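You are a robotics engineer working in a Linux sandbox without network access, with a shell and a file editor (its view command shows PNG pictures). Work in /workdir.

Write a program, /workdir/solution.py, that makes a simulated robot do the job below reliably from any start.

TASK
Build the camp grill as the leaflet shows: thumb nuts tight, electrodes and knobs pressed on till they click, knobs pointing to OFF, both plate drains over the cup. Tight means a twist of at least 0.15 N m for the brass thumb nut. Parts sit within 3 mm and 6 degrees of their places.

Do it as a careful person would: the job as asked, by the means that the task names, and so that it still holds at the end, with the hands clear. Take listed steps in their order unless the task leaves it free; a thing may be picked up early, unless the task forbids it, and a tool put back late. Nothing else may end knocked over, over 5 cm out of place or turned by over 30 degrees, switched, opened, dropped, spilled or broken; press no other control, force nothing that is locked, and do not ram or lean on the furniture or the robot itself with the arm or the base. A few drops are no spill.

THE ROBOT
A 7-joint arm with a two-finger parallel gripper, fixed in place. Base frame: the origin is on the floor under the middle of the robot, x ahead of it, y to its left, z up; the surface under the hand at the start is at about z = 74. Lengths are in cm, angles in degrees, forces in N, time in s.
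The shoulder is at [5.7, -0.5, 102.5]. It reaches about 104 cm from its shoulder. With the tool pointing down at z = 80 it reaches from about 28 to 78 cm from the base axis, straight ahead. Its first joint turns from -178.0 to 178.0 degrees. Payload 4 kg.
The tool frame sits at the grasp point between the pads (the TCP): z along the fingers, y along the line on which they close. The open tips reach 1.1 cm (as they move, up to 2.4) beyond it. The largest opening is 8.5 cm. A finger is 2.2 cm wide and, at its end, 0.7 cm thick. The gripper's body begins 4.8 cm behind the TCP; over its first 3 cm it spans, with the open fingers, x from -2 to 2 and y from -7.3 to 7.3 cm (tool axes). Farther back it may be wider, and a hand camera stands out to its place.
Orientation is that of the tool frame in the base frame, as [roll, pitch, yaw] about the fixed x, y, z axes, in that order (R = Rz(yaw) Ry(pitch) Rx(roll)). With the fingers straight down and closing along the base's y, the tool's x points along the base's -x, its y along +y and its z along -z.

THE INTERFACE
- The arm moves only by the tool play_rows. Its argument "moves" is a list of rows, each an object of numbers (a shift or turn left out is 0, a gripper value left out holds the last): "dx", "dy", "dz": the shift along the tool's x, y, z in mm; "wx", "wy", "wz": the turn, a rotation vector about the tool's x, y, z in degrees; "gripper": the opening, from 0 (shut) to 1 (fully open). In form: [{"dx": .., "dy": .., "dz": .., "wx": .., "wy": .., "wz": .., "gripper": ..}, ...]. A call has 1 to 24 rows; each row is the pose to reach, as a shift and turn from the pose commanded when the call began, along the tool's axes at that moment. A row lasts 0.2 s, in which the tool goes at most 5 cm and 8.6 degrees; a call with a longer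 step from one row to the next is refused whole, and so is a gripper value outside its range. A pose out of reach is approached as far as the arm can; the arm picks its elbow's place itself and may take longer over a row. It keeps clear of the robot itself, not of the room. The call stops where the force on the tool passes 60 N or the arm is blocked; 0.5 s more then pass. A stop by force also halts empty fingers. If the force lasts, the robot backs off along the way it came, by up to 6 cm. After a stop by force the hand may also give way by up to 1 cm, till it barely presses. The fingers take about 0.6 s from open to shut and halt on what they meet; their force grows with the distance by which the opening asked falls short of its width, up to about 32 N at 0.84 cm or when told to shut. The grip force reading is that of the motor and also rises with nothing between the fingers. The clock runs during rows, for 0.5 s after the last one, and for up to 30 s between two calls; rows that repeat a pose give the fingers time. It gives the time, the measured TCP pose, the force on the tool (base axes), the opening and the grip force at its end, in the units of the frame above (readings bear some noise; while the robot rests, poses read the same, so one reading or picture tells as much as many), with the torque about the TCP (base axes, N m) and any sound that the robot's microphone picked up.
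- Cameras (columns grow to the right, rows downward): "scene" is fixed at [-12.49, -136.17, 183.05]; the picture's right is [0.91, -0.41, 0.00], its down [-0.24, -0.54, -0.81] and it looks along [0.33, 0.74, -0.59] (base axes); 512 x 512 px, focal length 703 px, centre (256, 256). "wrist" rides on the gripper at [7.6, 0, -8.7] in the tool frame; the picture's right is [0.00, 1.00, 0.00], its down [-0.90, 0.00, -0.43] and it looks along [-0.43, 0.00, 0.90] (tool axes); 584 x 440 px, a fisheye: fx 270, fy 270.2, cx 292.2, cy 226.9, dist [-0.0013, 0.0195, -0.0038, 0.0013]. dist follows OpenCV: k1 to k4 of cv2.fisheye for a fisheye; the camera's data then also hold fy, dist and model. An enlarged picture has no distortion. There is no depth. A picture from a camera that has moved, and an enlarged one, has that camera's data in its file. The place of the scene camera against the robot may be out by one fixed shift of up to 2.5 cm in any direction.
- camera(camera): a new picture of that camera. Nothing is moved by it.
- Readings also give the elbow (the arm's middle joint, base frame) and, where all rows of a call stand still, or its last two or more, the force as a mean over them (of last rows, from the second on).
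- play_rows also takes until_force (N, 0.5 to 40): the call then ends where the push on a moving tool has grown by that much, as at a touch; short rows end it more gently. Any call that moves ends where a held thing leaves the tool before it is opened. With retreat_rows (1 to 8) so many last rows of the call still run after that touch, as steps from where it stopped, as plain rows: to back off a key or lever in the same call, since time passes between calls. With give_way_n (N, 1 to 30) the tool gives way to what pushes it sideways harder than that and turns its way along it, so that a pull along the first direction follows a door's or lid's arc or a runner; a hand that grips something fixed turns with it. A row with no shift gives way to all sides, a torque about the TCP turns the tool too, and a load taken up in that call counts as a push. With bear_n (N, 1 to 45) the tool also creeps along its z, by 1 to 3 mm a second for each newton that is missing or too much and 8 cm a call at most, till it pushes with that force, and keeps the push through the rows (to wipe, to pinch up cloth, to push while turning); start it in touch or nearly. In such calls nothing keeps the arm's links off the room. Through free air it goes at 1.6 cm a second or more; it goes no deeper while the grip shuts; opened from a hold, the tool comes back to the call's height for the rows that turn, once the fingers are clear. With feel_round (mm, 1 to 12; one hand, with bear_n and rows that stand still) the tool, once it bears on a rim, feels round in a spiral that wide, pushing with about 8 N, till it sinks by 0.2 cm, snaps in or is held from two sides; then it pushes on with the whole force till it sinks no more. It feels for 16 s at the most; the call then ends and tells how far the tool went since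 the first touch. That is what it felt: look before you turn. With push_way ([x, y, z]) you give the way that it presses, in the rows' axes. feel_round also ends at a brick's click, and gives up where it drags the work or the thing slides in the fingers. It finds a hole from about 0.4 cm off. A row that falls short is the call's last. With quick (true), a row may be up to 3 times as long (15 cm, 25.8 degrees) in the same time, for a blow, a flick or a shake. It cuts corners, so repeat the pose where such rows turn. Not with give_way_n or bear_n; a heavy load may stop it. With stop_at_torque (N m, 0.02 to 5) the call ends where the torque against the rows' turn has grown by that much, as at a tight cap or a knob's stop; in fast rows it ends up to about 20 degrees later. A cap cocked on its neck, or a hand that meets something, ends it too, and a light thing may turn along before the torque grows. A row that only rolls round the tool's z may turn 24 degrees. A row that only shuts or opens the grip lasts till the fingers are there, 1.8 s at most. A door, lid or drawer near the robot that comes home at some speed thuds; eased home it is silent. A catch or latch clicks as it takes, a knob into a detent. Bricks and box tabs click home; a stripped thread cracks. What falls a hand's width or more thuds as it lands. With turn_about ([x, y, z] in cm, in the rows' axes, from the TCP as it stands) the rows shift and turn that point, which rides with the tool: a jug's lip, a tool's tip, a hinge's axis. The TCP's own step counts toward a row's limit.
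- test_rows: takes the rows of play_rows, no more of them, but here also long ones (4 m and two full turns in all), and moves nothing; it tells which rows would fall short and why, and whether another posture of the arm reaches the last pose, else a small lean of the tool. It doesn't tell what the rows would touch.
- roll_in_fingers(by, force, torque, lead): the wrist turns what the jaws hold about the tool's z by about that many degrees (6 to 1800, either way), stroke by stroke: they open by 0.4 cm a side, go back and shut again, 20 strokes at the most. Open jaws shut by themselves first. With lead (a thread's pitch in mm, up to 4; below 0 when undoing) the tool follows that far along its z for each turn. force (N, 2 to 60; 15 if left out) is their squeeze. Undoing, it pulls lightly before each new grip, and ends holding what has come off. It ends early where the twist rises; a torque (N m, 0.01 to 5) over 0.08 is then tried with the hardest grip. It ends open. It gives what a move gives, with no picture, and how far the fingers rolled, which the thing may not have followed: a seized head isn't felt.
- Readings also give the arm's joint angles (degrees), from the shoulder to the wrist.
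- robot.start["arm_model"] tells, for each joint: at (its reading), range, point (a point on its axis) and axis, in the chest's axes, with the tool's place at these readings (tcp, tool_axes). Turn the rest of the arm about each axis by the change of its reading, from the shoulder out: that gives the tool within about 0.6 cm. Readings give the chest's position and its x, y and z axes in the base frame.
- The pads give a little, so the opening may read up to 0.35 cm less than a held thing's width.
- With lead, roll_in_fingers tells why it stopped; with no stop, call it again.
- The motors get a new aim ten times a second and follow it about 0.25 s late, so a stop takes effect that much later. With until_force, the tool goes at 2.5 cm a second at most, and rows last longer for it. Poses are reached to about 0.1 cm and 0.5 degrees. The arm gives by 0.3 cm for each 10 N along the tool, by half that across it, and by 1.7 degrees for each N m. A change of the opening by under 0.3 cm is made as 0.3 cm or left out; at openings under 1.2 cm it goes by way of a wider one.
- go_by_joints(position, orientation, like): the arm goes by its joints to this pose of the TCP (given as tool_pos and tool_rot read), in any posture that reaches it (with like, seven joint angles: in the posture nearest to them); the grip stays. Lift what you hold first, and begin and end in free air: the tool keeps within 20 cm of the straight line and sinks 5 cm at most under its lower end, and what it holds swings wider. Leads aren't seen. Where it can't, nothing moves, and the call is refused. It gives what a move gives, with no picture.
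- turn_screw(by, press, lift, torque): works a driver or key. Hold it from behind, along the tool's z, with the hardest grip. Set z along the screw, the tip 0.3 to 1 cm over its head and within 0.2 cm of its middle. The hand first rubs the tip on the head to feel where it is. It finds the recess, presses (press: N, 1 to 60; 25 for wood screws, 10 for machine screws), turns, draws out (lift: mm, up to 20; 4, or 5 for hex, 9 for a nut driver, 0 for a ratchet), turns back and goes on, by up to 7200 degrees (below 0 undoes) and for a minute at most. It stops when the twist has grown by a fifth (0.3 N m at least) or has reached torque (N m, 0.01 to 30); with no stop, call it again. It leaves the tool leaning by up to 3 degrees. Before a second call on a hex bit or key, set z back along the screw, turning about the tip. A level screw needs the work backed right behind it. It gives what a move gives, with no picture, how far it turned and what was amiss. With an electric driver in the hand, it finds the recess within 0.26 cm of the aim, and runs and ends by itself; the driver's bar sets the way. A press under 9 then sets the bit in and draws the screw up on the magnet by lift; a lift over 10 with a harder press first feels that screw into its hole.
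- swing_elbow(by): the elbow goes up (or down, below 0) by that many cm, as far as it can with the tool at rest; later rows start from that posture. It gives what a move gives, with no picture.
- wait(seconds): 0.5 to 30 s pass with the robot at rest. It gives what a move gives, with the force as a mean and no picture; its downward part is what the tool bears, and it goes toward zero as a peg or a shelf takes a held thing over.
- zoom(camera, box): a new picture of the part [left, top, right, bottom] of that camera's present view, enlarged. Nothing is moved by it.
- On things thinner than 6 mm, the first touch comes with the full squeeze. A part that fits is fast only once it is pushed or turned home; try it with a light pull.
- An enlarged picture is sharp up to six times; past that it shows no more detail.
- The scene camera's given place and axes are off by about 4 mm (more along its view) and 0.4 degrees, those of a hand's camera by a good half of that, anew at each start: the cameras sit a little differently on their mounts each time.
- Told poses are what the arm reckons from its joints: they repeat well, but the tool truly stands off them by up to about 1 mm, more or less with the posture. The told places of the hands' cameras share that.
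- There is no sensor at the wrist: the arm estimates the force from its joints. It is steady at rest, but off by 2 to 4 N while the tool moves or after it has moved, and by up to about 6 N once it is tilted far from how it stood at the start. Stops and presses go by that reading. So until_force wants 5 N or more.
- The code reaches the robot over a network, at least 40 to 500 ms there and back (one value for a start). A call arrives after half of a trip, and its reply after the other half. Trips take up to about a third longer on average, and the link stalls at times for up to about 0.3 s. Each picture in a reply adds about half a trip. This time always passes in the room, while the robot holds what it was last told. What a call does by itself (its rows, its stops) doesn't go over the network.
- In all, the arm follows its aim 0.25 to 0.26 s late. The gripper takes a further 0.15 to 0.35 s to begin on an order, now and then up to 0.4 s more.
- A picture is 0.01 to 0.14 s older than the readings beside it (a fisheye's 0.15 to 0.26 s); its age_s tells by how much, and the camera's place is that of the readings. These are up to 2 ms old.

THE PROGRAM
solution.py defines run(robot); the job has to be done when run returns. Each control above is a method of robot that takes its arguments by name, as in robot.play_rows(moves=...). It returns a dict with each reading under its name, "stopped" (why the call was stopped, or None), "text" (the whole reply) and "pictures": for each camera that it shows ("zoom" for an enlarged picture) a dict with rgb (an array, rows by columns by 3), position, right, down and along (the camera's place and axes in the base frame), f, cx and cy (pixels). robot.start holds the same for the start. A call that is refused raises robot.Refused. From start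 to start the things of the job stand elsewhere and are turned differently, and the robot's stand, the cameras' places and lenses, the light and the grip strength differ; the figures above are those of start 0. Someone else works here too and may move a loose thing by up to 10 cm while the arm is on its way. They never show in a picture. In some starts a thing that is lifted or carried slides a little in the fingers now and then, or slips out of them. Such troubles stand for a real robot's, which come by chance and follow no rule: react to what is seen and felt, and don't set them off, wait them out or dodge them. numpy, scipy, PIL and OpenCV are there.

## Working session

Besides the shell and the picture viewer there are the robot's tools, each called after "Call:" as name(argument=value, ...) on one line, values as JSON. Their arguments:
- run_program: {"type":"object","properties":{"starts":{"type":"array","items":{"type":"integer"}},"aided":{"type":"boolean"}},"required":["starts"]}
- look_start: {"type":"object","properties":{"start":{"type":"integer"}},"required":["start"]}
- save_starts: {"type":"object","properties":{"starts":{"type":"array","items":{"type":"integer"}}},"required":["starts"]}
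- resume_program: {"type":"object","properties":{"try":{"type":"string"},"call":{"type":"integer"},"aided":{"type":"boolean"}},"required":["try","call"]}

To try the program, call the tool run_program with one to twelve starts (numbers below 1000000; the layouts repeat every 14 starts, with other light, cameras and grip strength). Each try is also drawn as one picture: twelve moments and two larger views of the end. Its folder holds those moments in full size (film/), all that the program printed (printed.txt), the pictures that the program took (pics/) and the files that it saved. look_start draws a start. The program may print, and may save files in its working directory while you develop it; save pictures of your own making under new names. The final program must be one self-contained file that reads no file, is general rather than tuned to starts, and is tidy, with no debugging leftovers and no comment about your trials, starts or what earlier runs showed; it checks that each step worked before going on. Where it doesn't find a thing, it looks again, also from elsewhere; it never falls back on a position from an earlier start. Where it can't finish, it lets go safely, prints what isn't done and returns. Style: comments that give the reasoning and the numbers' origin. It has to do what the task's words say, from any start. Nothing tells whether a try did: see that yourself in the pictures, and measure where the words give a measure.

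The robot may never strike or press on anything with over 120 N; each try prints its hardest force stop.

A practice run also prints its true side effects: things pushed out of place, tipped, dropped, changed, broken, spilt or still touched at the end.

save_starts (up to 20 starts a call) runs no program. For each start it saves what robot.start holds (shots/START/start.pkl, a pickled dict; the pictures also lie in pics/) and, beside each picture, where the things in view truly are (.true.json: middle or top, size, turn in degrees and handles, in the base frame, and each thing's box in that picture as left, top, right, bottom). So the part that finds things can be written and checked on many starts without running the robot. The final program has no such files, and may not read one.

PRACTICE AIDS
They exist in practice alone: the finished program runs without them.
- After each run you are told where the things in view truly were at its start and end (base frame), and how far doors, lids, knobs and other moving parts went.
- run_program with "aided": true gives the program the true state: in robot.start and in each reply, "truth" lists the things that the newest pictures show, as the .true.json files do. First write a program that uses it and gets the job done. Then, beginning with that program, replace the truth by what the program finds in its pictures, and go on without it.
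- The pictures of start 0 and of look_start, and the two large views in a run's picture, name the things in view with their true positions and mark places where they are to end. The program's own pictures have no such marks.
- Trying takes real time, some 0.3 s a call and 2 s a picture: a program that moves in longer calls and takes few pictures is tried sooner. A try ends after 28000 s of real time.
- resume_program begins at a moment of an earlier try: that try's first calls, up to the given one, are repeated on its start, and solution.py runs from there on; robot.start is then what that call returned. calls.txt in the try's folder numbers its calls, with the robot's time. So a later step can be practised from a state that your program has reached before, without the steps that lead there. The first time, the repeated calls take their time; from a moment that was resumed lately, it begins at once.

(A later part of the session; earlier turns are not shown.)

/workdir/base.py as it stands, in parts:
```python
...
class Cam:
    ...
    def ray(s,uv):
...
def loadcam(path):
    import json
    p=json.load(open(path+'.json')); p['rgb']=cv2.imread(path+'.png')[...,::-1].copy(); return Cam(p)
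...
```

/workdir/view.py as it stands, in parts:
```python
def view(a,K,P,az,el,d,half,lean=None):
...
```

View /workdir/pics/m1.png

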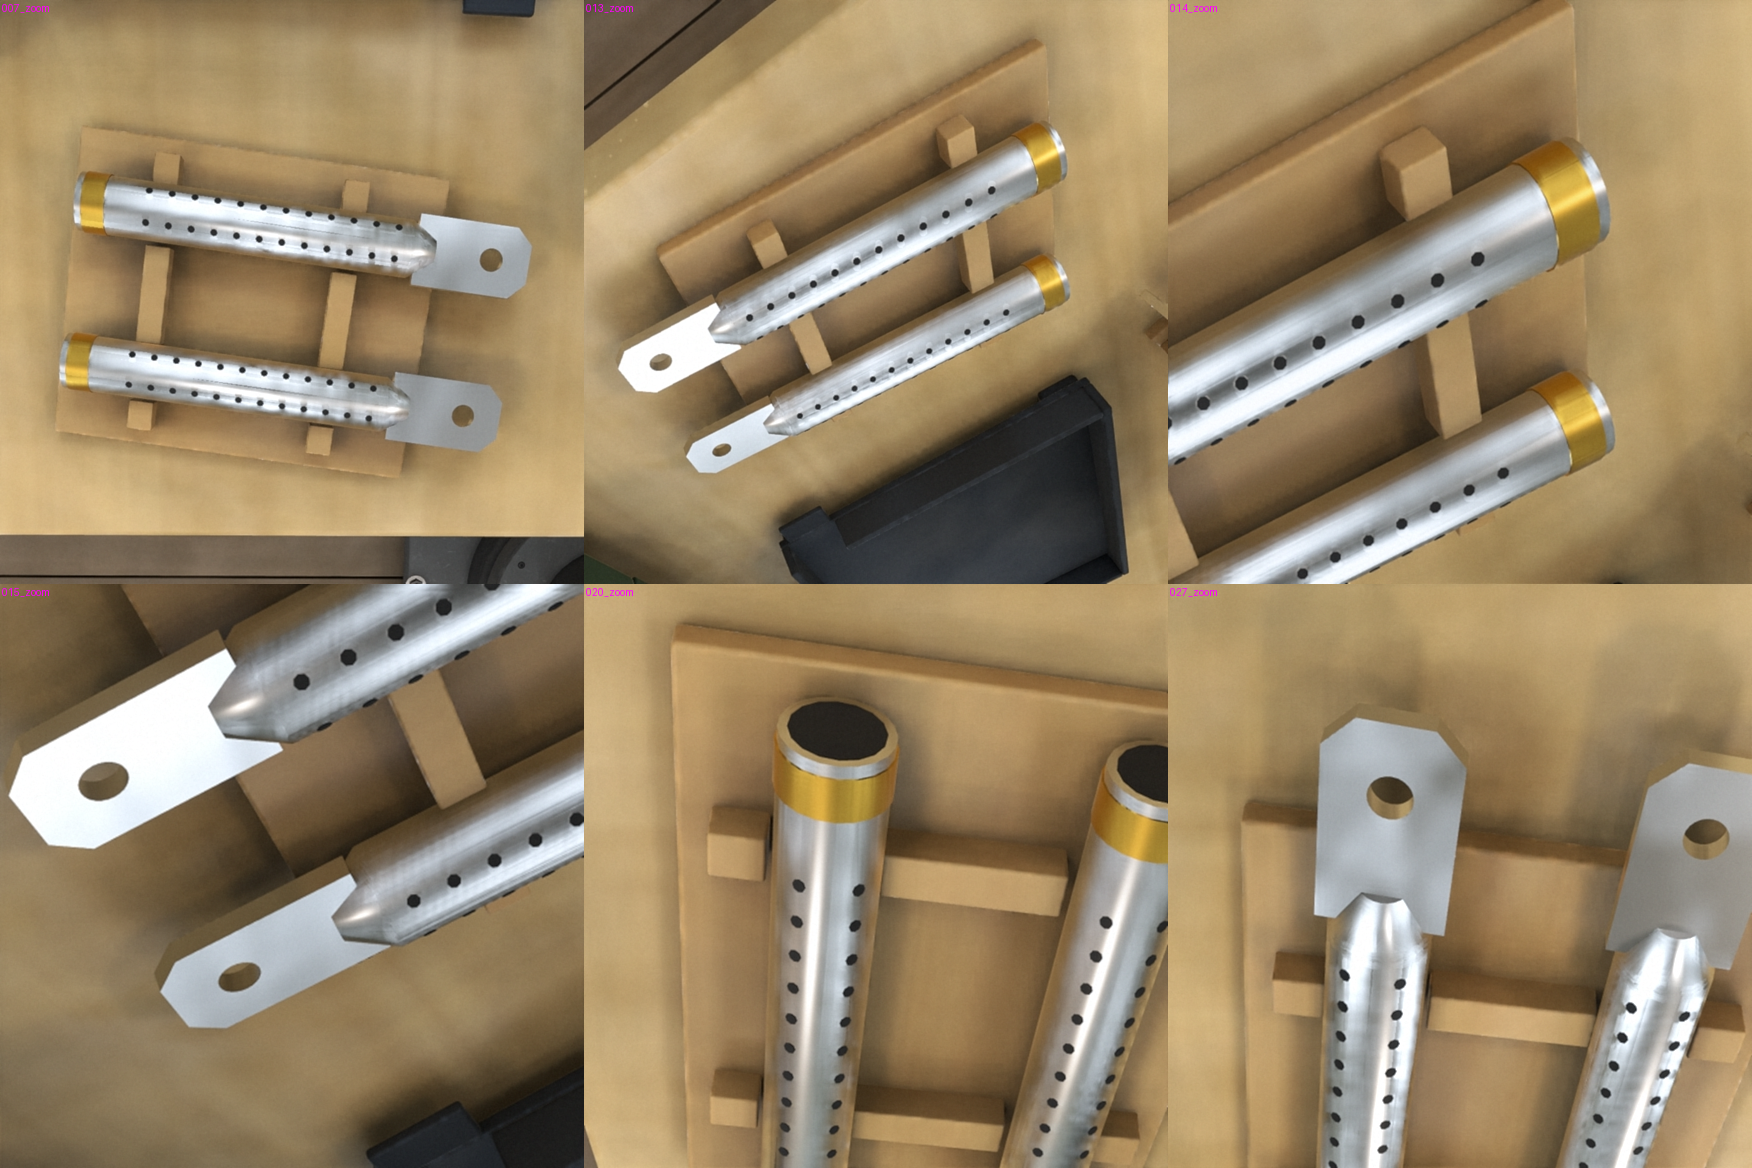

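View /workdir/pics/m2.png

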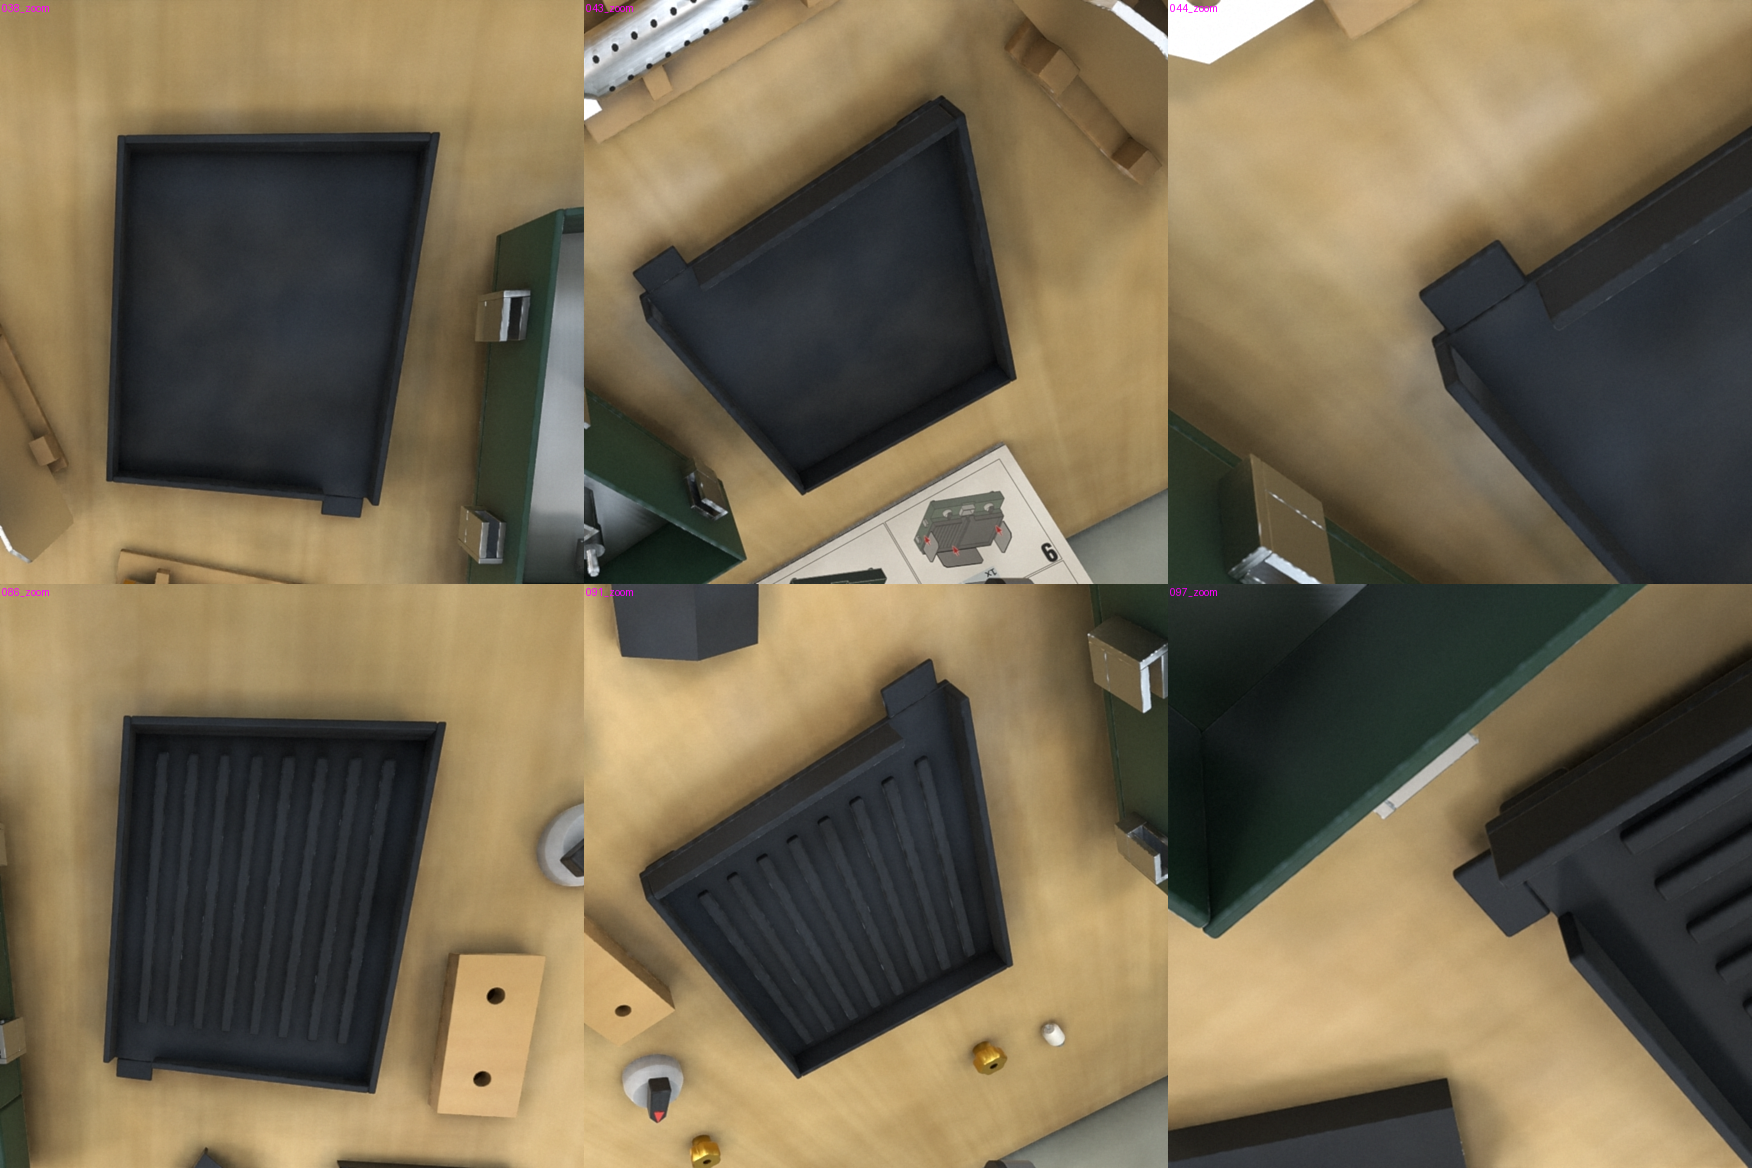

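View /workdir/pics/m3.png

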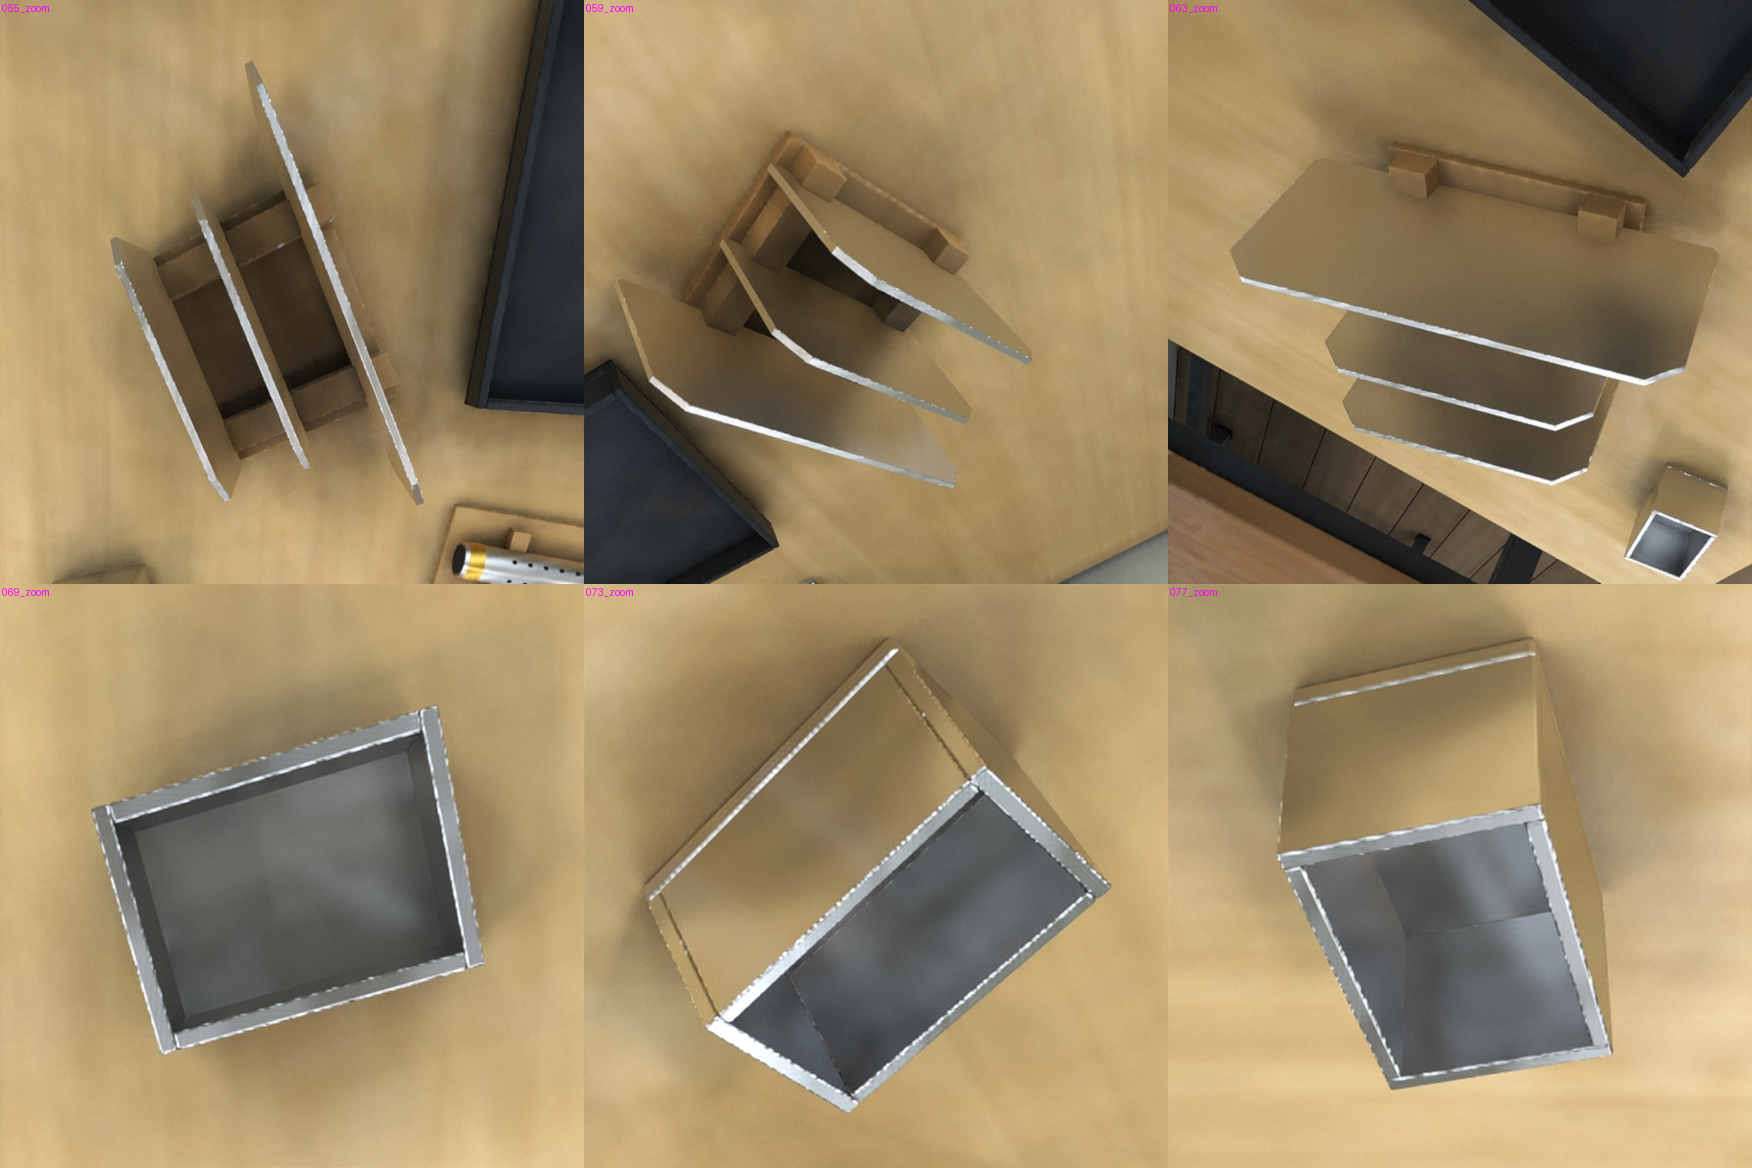

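View /workdir/pics/m4.png

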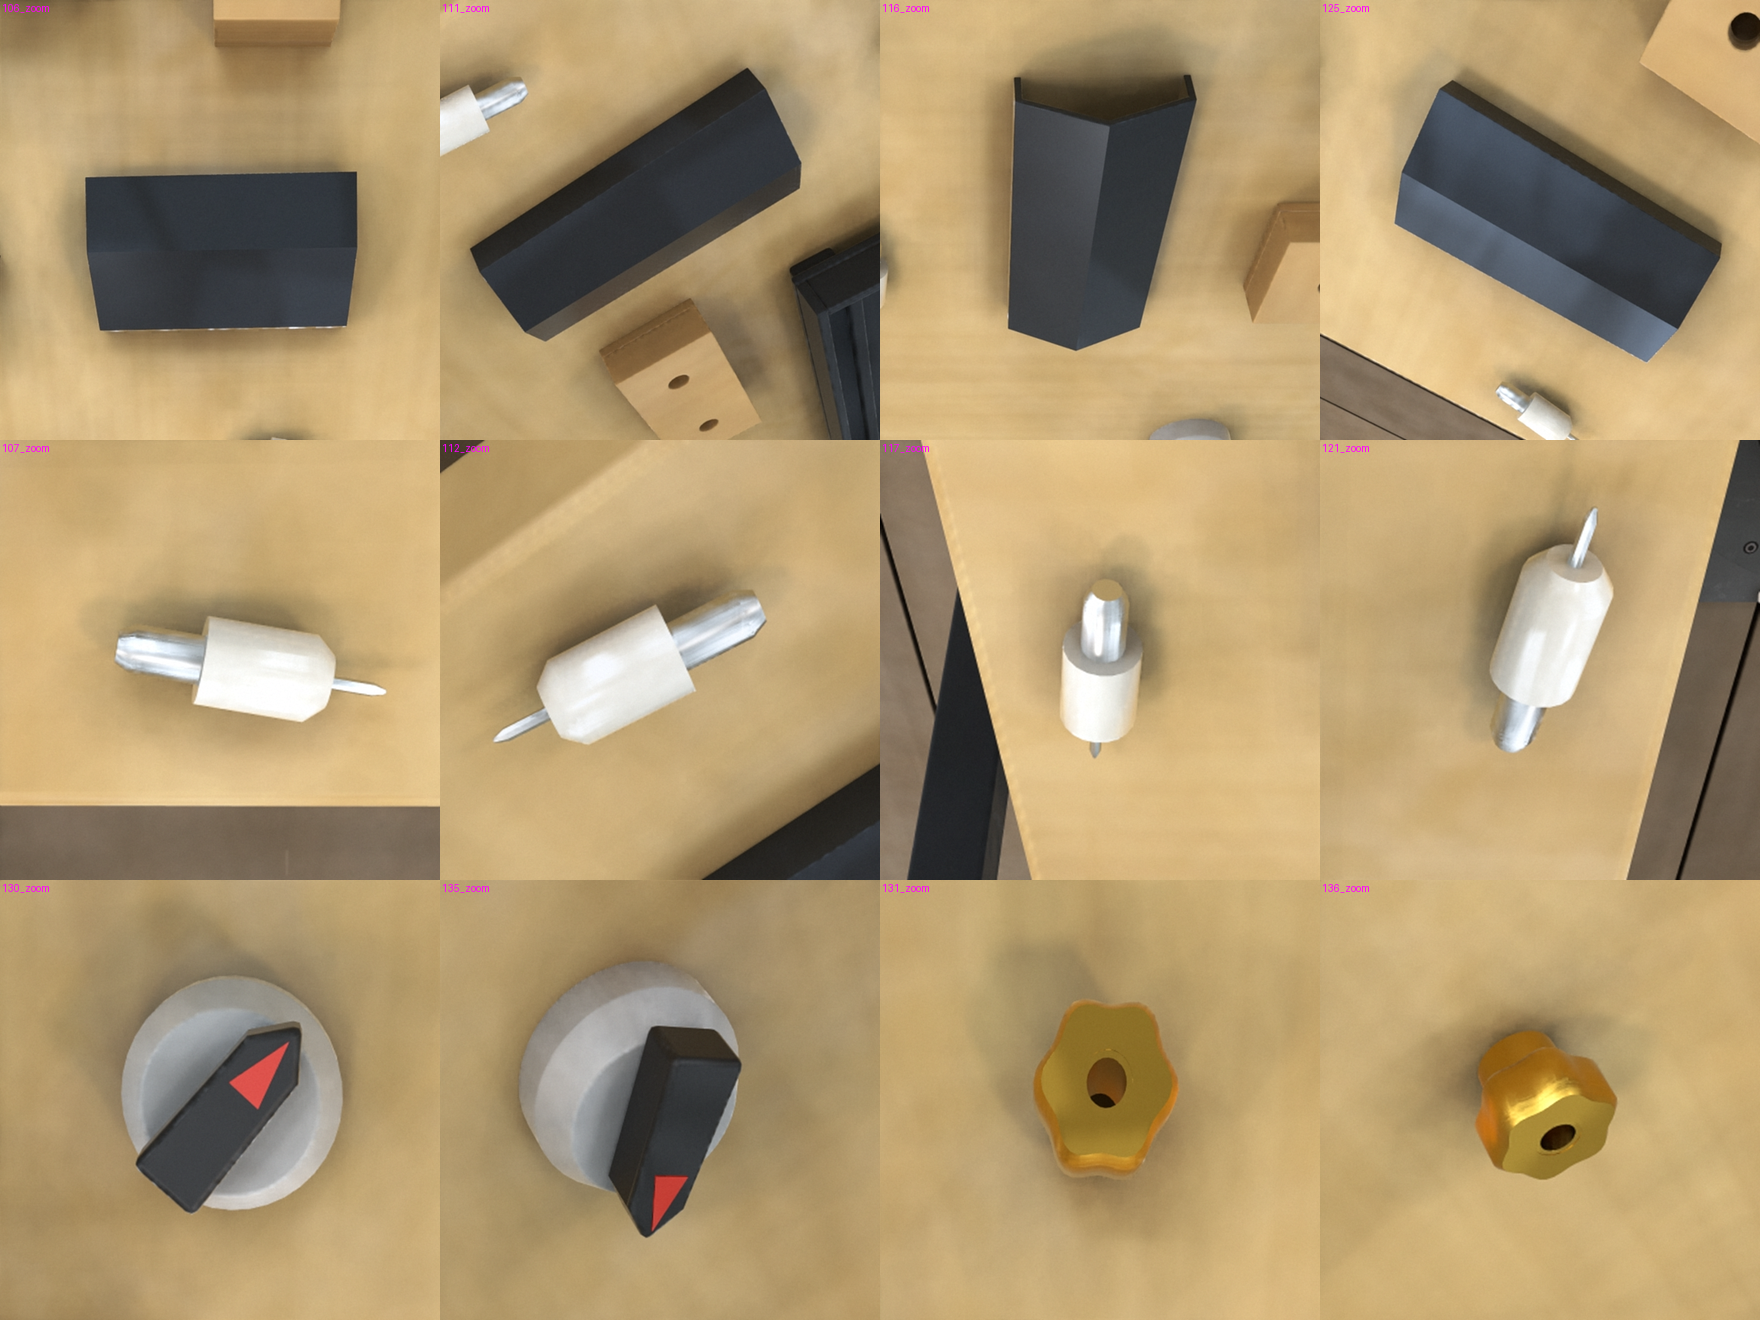

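```bash
cd /workdir
cat > tri.py <<'EOF'
from base import *
np.set_printoptions(precision=2,suppress=True)
def tri(run,obs):
    A=np.zeros((3,3));b=np.zeros(3);L=[]
    for n,u,v in obs:
        c=loadcam(f'runs/{run}/pics/{n:03d}_zoom'); d=c.ray([u%584,v%584]); M=np.eye(3)-np.outer(d,d); A+=M;b+=M@c.o;L.append((M,c.o))
    P=np.linalg.solve(A,b); return P,max(np.linalg.norm(M@(P-o)) for M,o in L)
def loc(P,c,yaw):
    return Rot.from_euler('z',-yaw,degrees=True).apply(P-np.array([c[0],c[1],74]))
if __name__=='__main__':
  D={'FL top':[(6,88,376),(22,664,980),(30,238,153)],'deck FL':[(6,155,521),(22,725,1046),(30,60,157)],'deck inner':[(6,489,505),(22,1065,1033),(30,178,497)],
  'stem':[(6,297,457),(22,875,1030),(30,191,370),(14,1567,301)],'socket':[(6,461,137),(7,1057,499),(22,1036,729),(23,1659,1045),(30,485,459),(31,685,477),(14,1246,254)],
  'nozzle':[(6,343,328),(22,912,885),(30,321,364)],'BL top':[(7,675,166),(23,1190,820),(31,1085,143)],'stud':[(7,922,302),(23,1496,899),(31,888,379),(15,269,884)],
  'post':[(7,931,313),(23,1503,879),(31,880,358)],'floor FL':[(6,154,336),(22,706,860)],'div front':[(6,560,341),(22,1144,956)],
  'fs block inner back top':[(6,311,262),(22,876,842),(30,378,338)],'fs fence outer back top':[(6,245,270),(22,811,857)],'fs fence front in top':[(6,295,315),(22,862,893)],
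  'fs notch back':[(6,335,259),(22,904,820)],'bs block inner front top':[(7,922,420),(23,1497,987),(31,778,348)],'bs fence out front':[(7,879,422),(23,1446,997)],'bs fence back in':[(7,905,377),(23,1477,951)],
  'clip back out':[(7,852,136),(23,1402,753)],'clip back out2':[(7,906,131),(23,1472,748)],'R stem':[(40,1544,408),(56,883,1031)],'R stud':[(41,271,948),(57,1422,885)],'R socket':[(40,1233,369),(41,417,1113),(56,691,716),(57,1348,1047)],
  'FR top':[(40,1582,192),(56,1079,983)],'BR top':[(41,174,654),(57,1669,768)],'R clip F':[(40,1514,90),(56,1122,884)],'R clip B':[(41,298,661),(57,1701,856)],
  }
  for k,o in D.items():
    P,e=tri('006_start2',o); print(k,loc(P,(48.1,9.2),-87),round(e,2))
  print()
  for name,c,yaw,D in (
   ('burner',(32.4,37.8),172,{'hole':[(9,462,416),(13,660,361),(15,103,781)],'tabtip':[(9,502,402),(15,43,845)],'tabroot':[(9,386,439),(15,221,651)],'h1':[(9,129,385),(14,1477,259)],'h12':[(9,369,418),(15,301,682)],'cone':[(9,409,409),(15,217,721)]}),
   ('flat',(53.7,36.7),-93,{'BL':[(38,118,136),(43,1016,379)],'BR':[(38,439,133),(43,803,494)],'FL':[(38,107,480),(43,966,114)],'FR':[(38,379,503),(43,644,316)],'lipL':[(38,322,514),(43,674,248)],'lipR':[(38,360,517),(43,633,273)],'gap':[(38,326,493),(43,698,288)]}),
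   ('rib',(52.7,-20.1),-94,{'BL':[(86,124,716),(91,1012,965)],'lipL':[(86,117,1077),(91,931,660)],'rib1':[(86,143,1021),(91,922,760)],'rib8':[(86,343,1041),(91,703,893)],'rib1b':[(86,163,754),(91,969,953)]}),
   ('back guard',(50.5,51.3),25,{'a':[(55,262,85),(59,955,484),(63,1242,279)],'b':[(55,415,485),(59,688,408),(63,1645,383)],'c':[(55,420,503),(59,653,380),(63,1685,368)]}),
   ('cup',(34,62.1),105,{'a':[(69,92,809),(73,1111,886)],'b':[(69,436,707),(73,852,1112)]}),
  ):
    for k,o in D.items():
        P,e=tri('007_start2',o); print(name,k,loc(P,c,yaw),round(e,2))
EOF
python3 tri.py
```

```text
FL top [-15.52  -6.46   7.11] 0.15
deck FL [-15.41 -12.33   5.15] 0.07
deck inner [ -2.86 -12.41   4.92] 0.09
stem [-9.14 -9.62  6.85] 0.09
socket [-2.94  0.12  3.31] 0.1
nozzle [-7.67 -5.88  3.69] 0.09
BL top [-15.55  11.69   7.35] 0.1
stud [-7.76  7.75  5.17] 0.13
post [-7.86  7.73  3.52] 0.14
floor FL [-15.26  -6.04   1.87] 0.01
div front [ 0.12 -5.91  7.36] 0.01
fs block inner back top [-8.51 -3.62  3.84] 0.17
fs fence outer back top [-10.44  -3.53   4.79] 0.04
fs fence front in top [-9.   -5.06  4.91] 0.01
fs notch back [-7.66 -3.48  3.17] 0.06
bs block inner front top [-8.78  3.71  4.17] 0.1
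bs fence out front [-10.52   3.71   4.85] 0.05
bs fence back in [-9.08  5.39  4.54] 0.08
clip back out [-9.29 12.78  6.02] 0.03
clip back out2 [-7.23 12.82  6.02] 0.05
R stem [ 9.41 -9.56  6.92] 0.01
R stud [7.75 7.77 5.15] 0.06
R socket [3.07 0.09 3.28] 0.06
FR top [15.67 -6.4   7.01] 0.03
BR top [15.51 11.83  7.41] 0.07
R clip F [16.73 -3.48  5.69] 0.04
R clip B [16.68  9.02  5.82] 0.03

burner hole [-2.42  7.04 -0.91] 1.31
burner tabtip [-2.89  8.39 -0.76] 0.59
burner tabroot [-1.62  5.36 -0.77] 1.72
burner h1 [-0.46 -1.23  3.67] 3.75
burner h12 [-1.89  4.58  0.5 ] 1.85
burner cone [-2.28  5.73 -0.27] 1.52
flat BL [-7.69  9.83  2.38] 0.11
flat BR [7.48 9.92 2.3 ] 0.16
flat FL [-7.62 -8.07  2.37] 0.17
flat FR [ 7.71 -7.99  1.89] 0.13
flat lipL [ 4.98 -9.25  0.73] 0.11
flat lipR [ 7.13 -9.25  0.57] 0.11
flat gap [ 4.93 -7.71  1.9 ] 0.05
rib BL [-7.58  9.81  2.33] 0.12
rib lipL [-7.04 -9.41  0.77] 0.13
rib rib1 [-5.68 -5.75  0.99] 0.16
rib rib8 [ 5.75 -5.71  0.85] 0.16
rib rib1b [-5.67  8.49  0.91] 0.11
back guard a [8.02 0.16 8.27] 0.22
back guard b [-7.64  0.03  8.35] 0.12
back guard c [-8.78 -0.06  7.17] 0.12
cup a [ 2.75 -2.23  3.29] 0.09
cup b [-2.86 -2.19  3.38] 0.11
```

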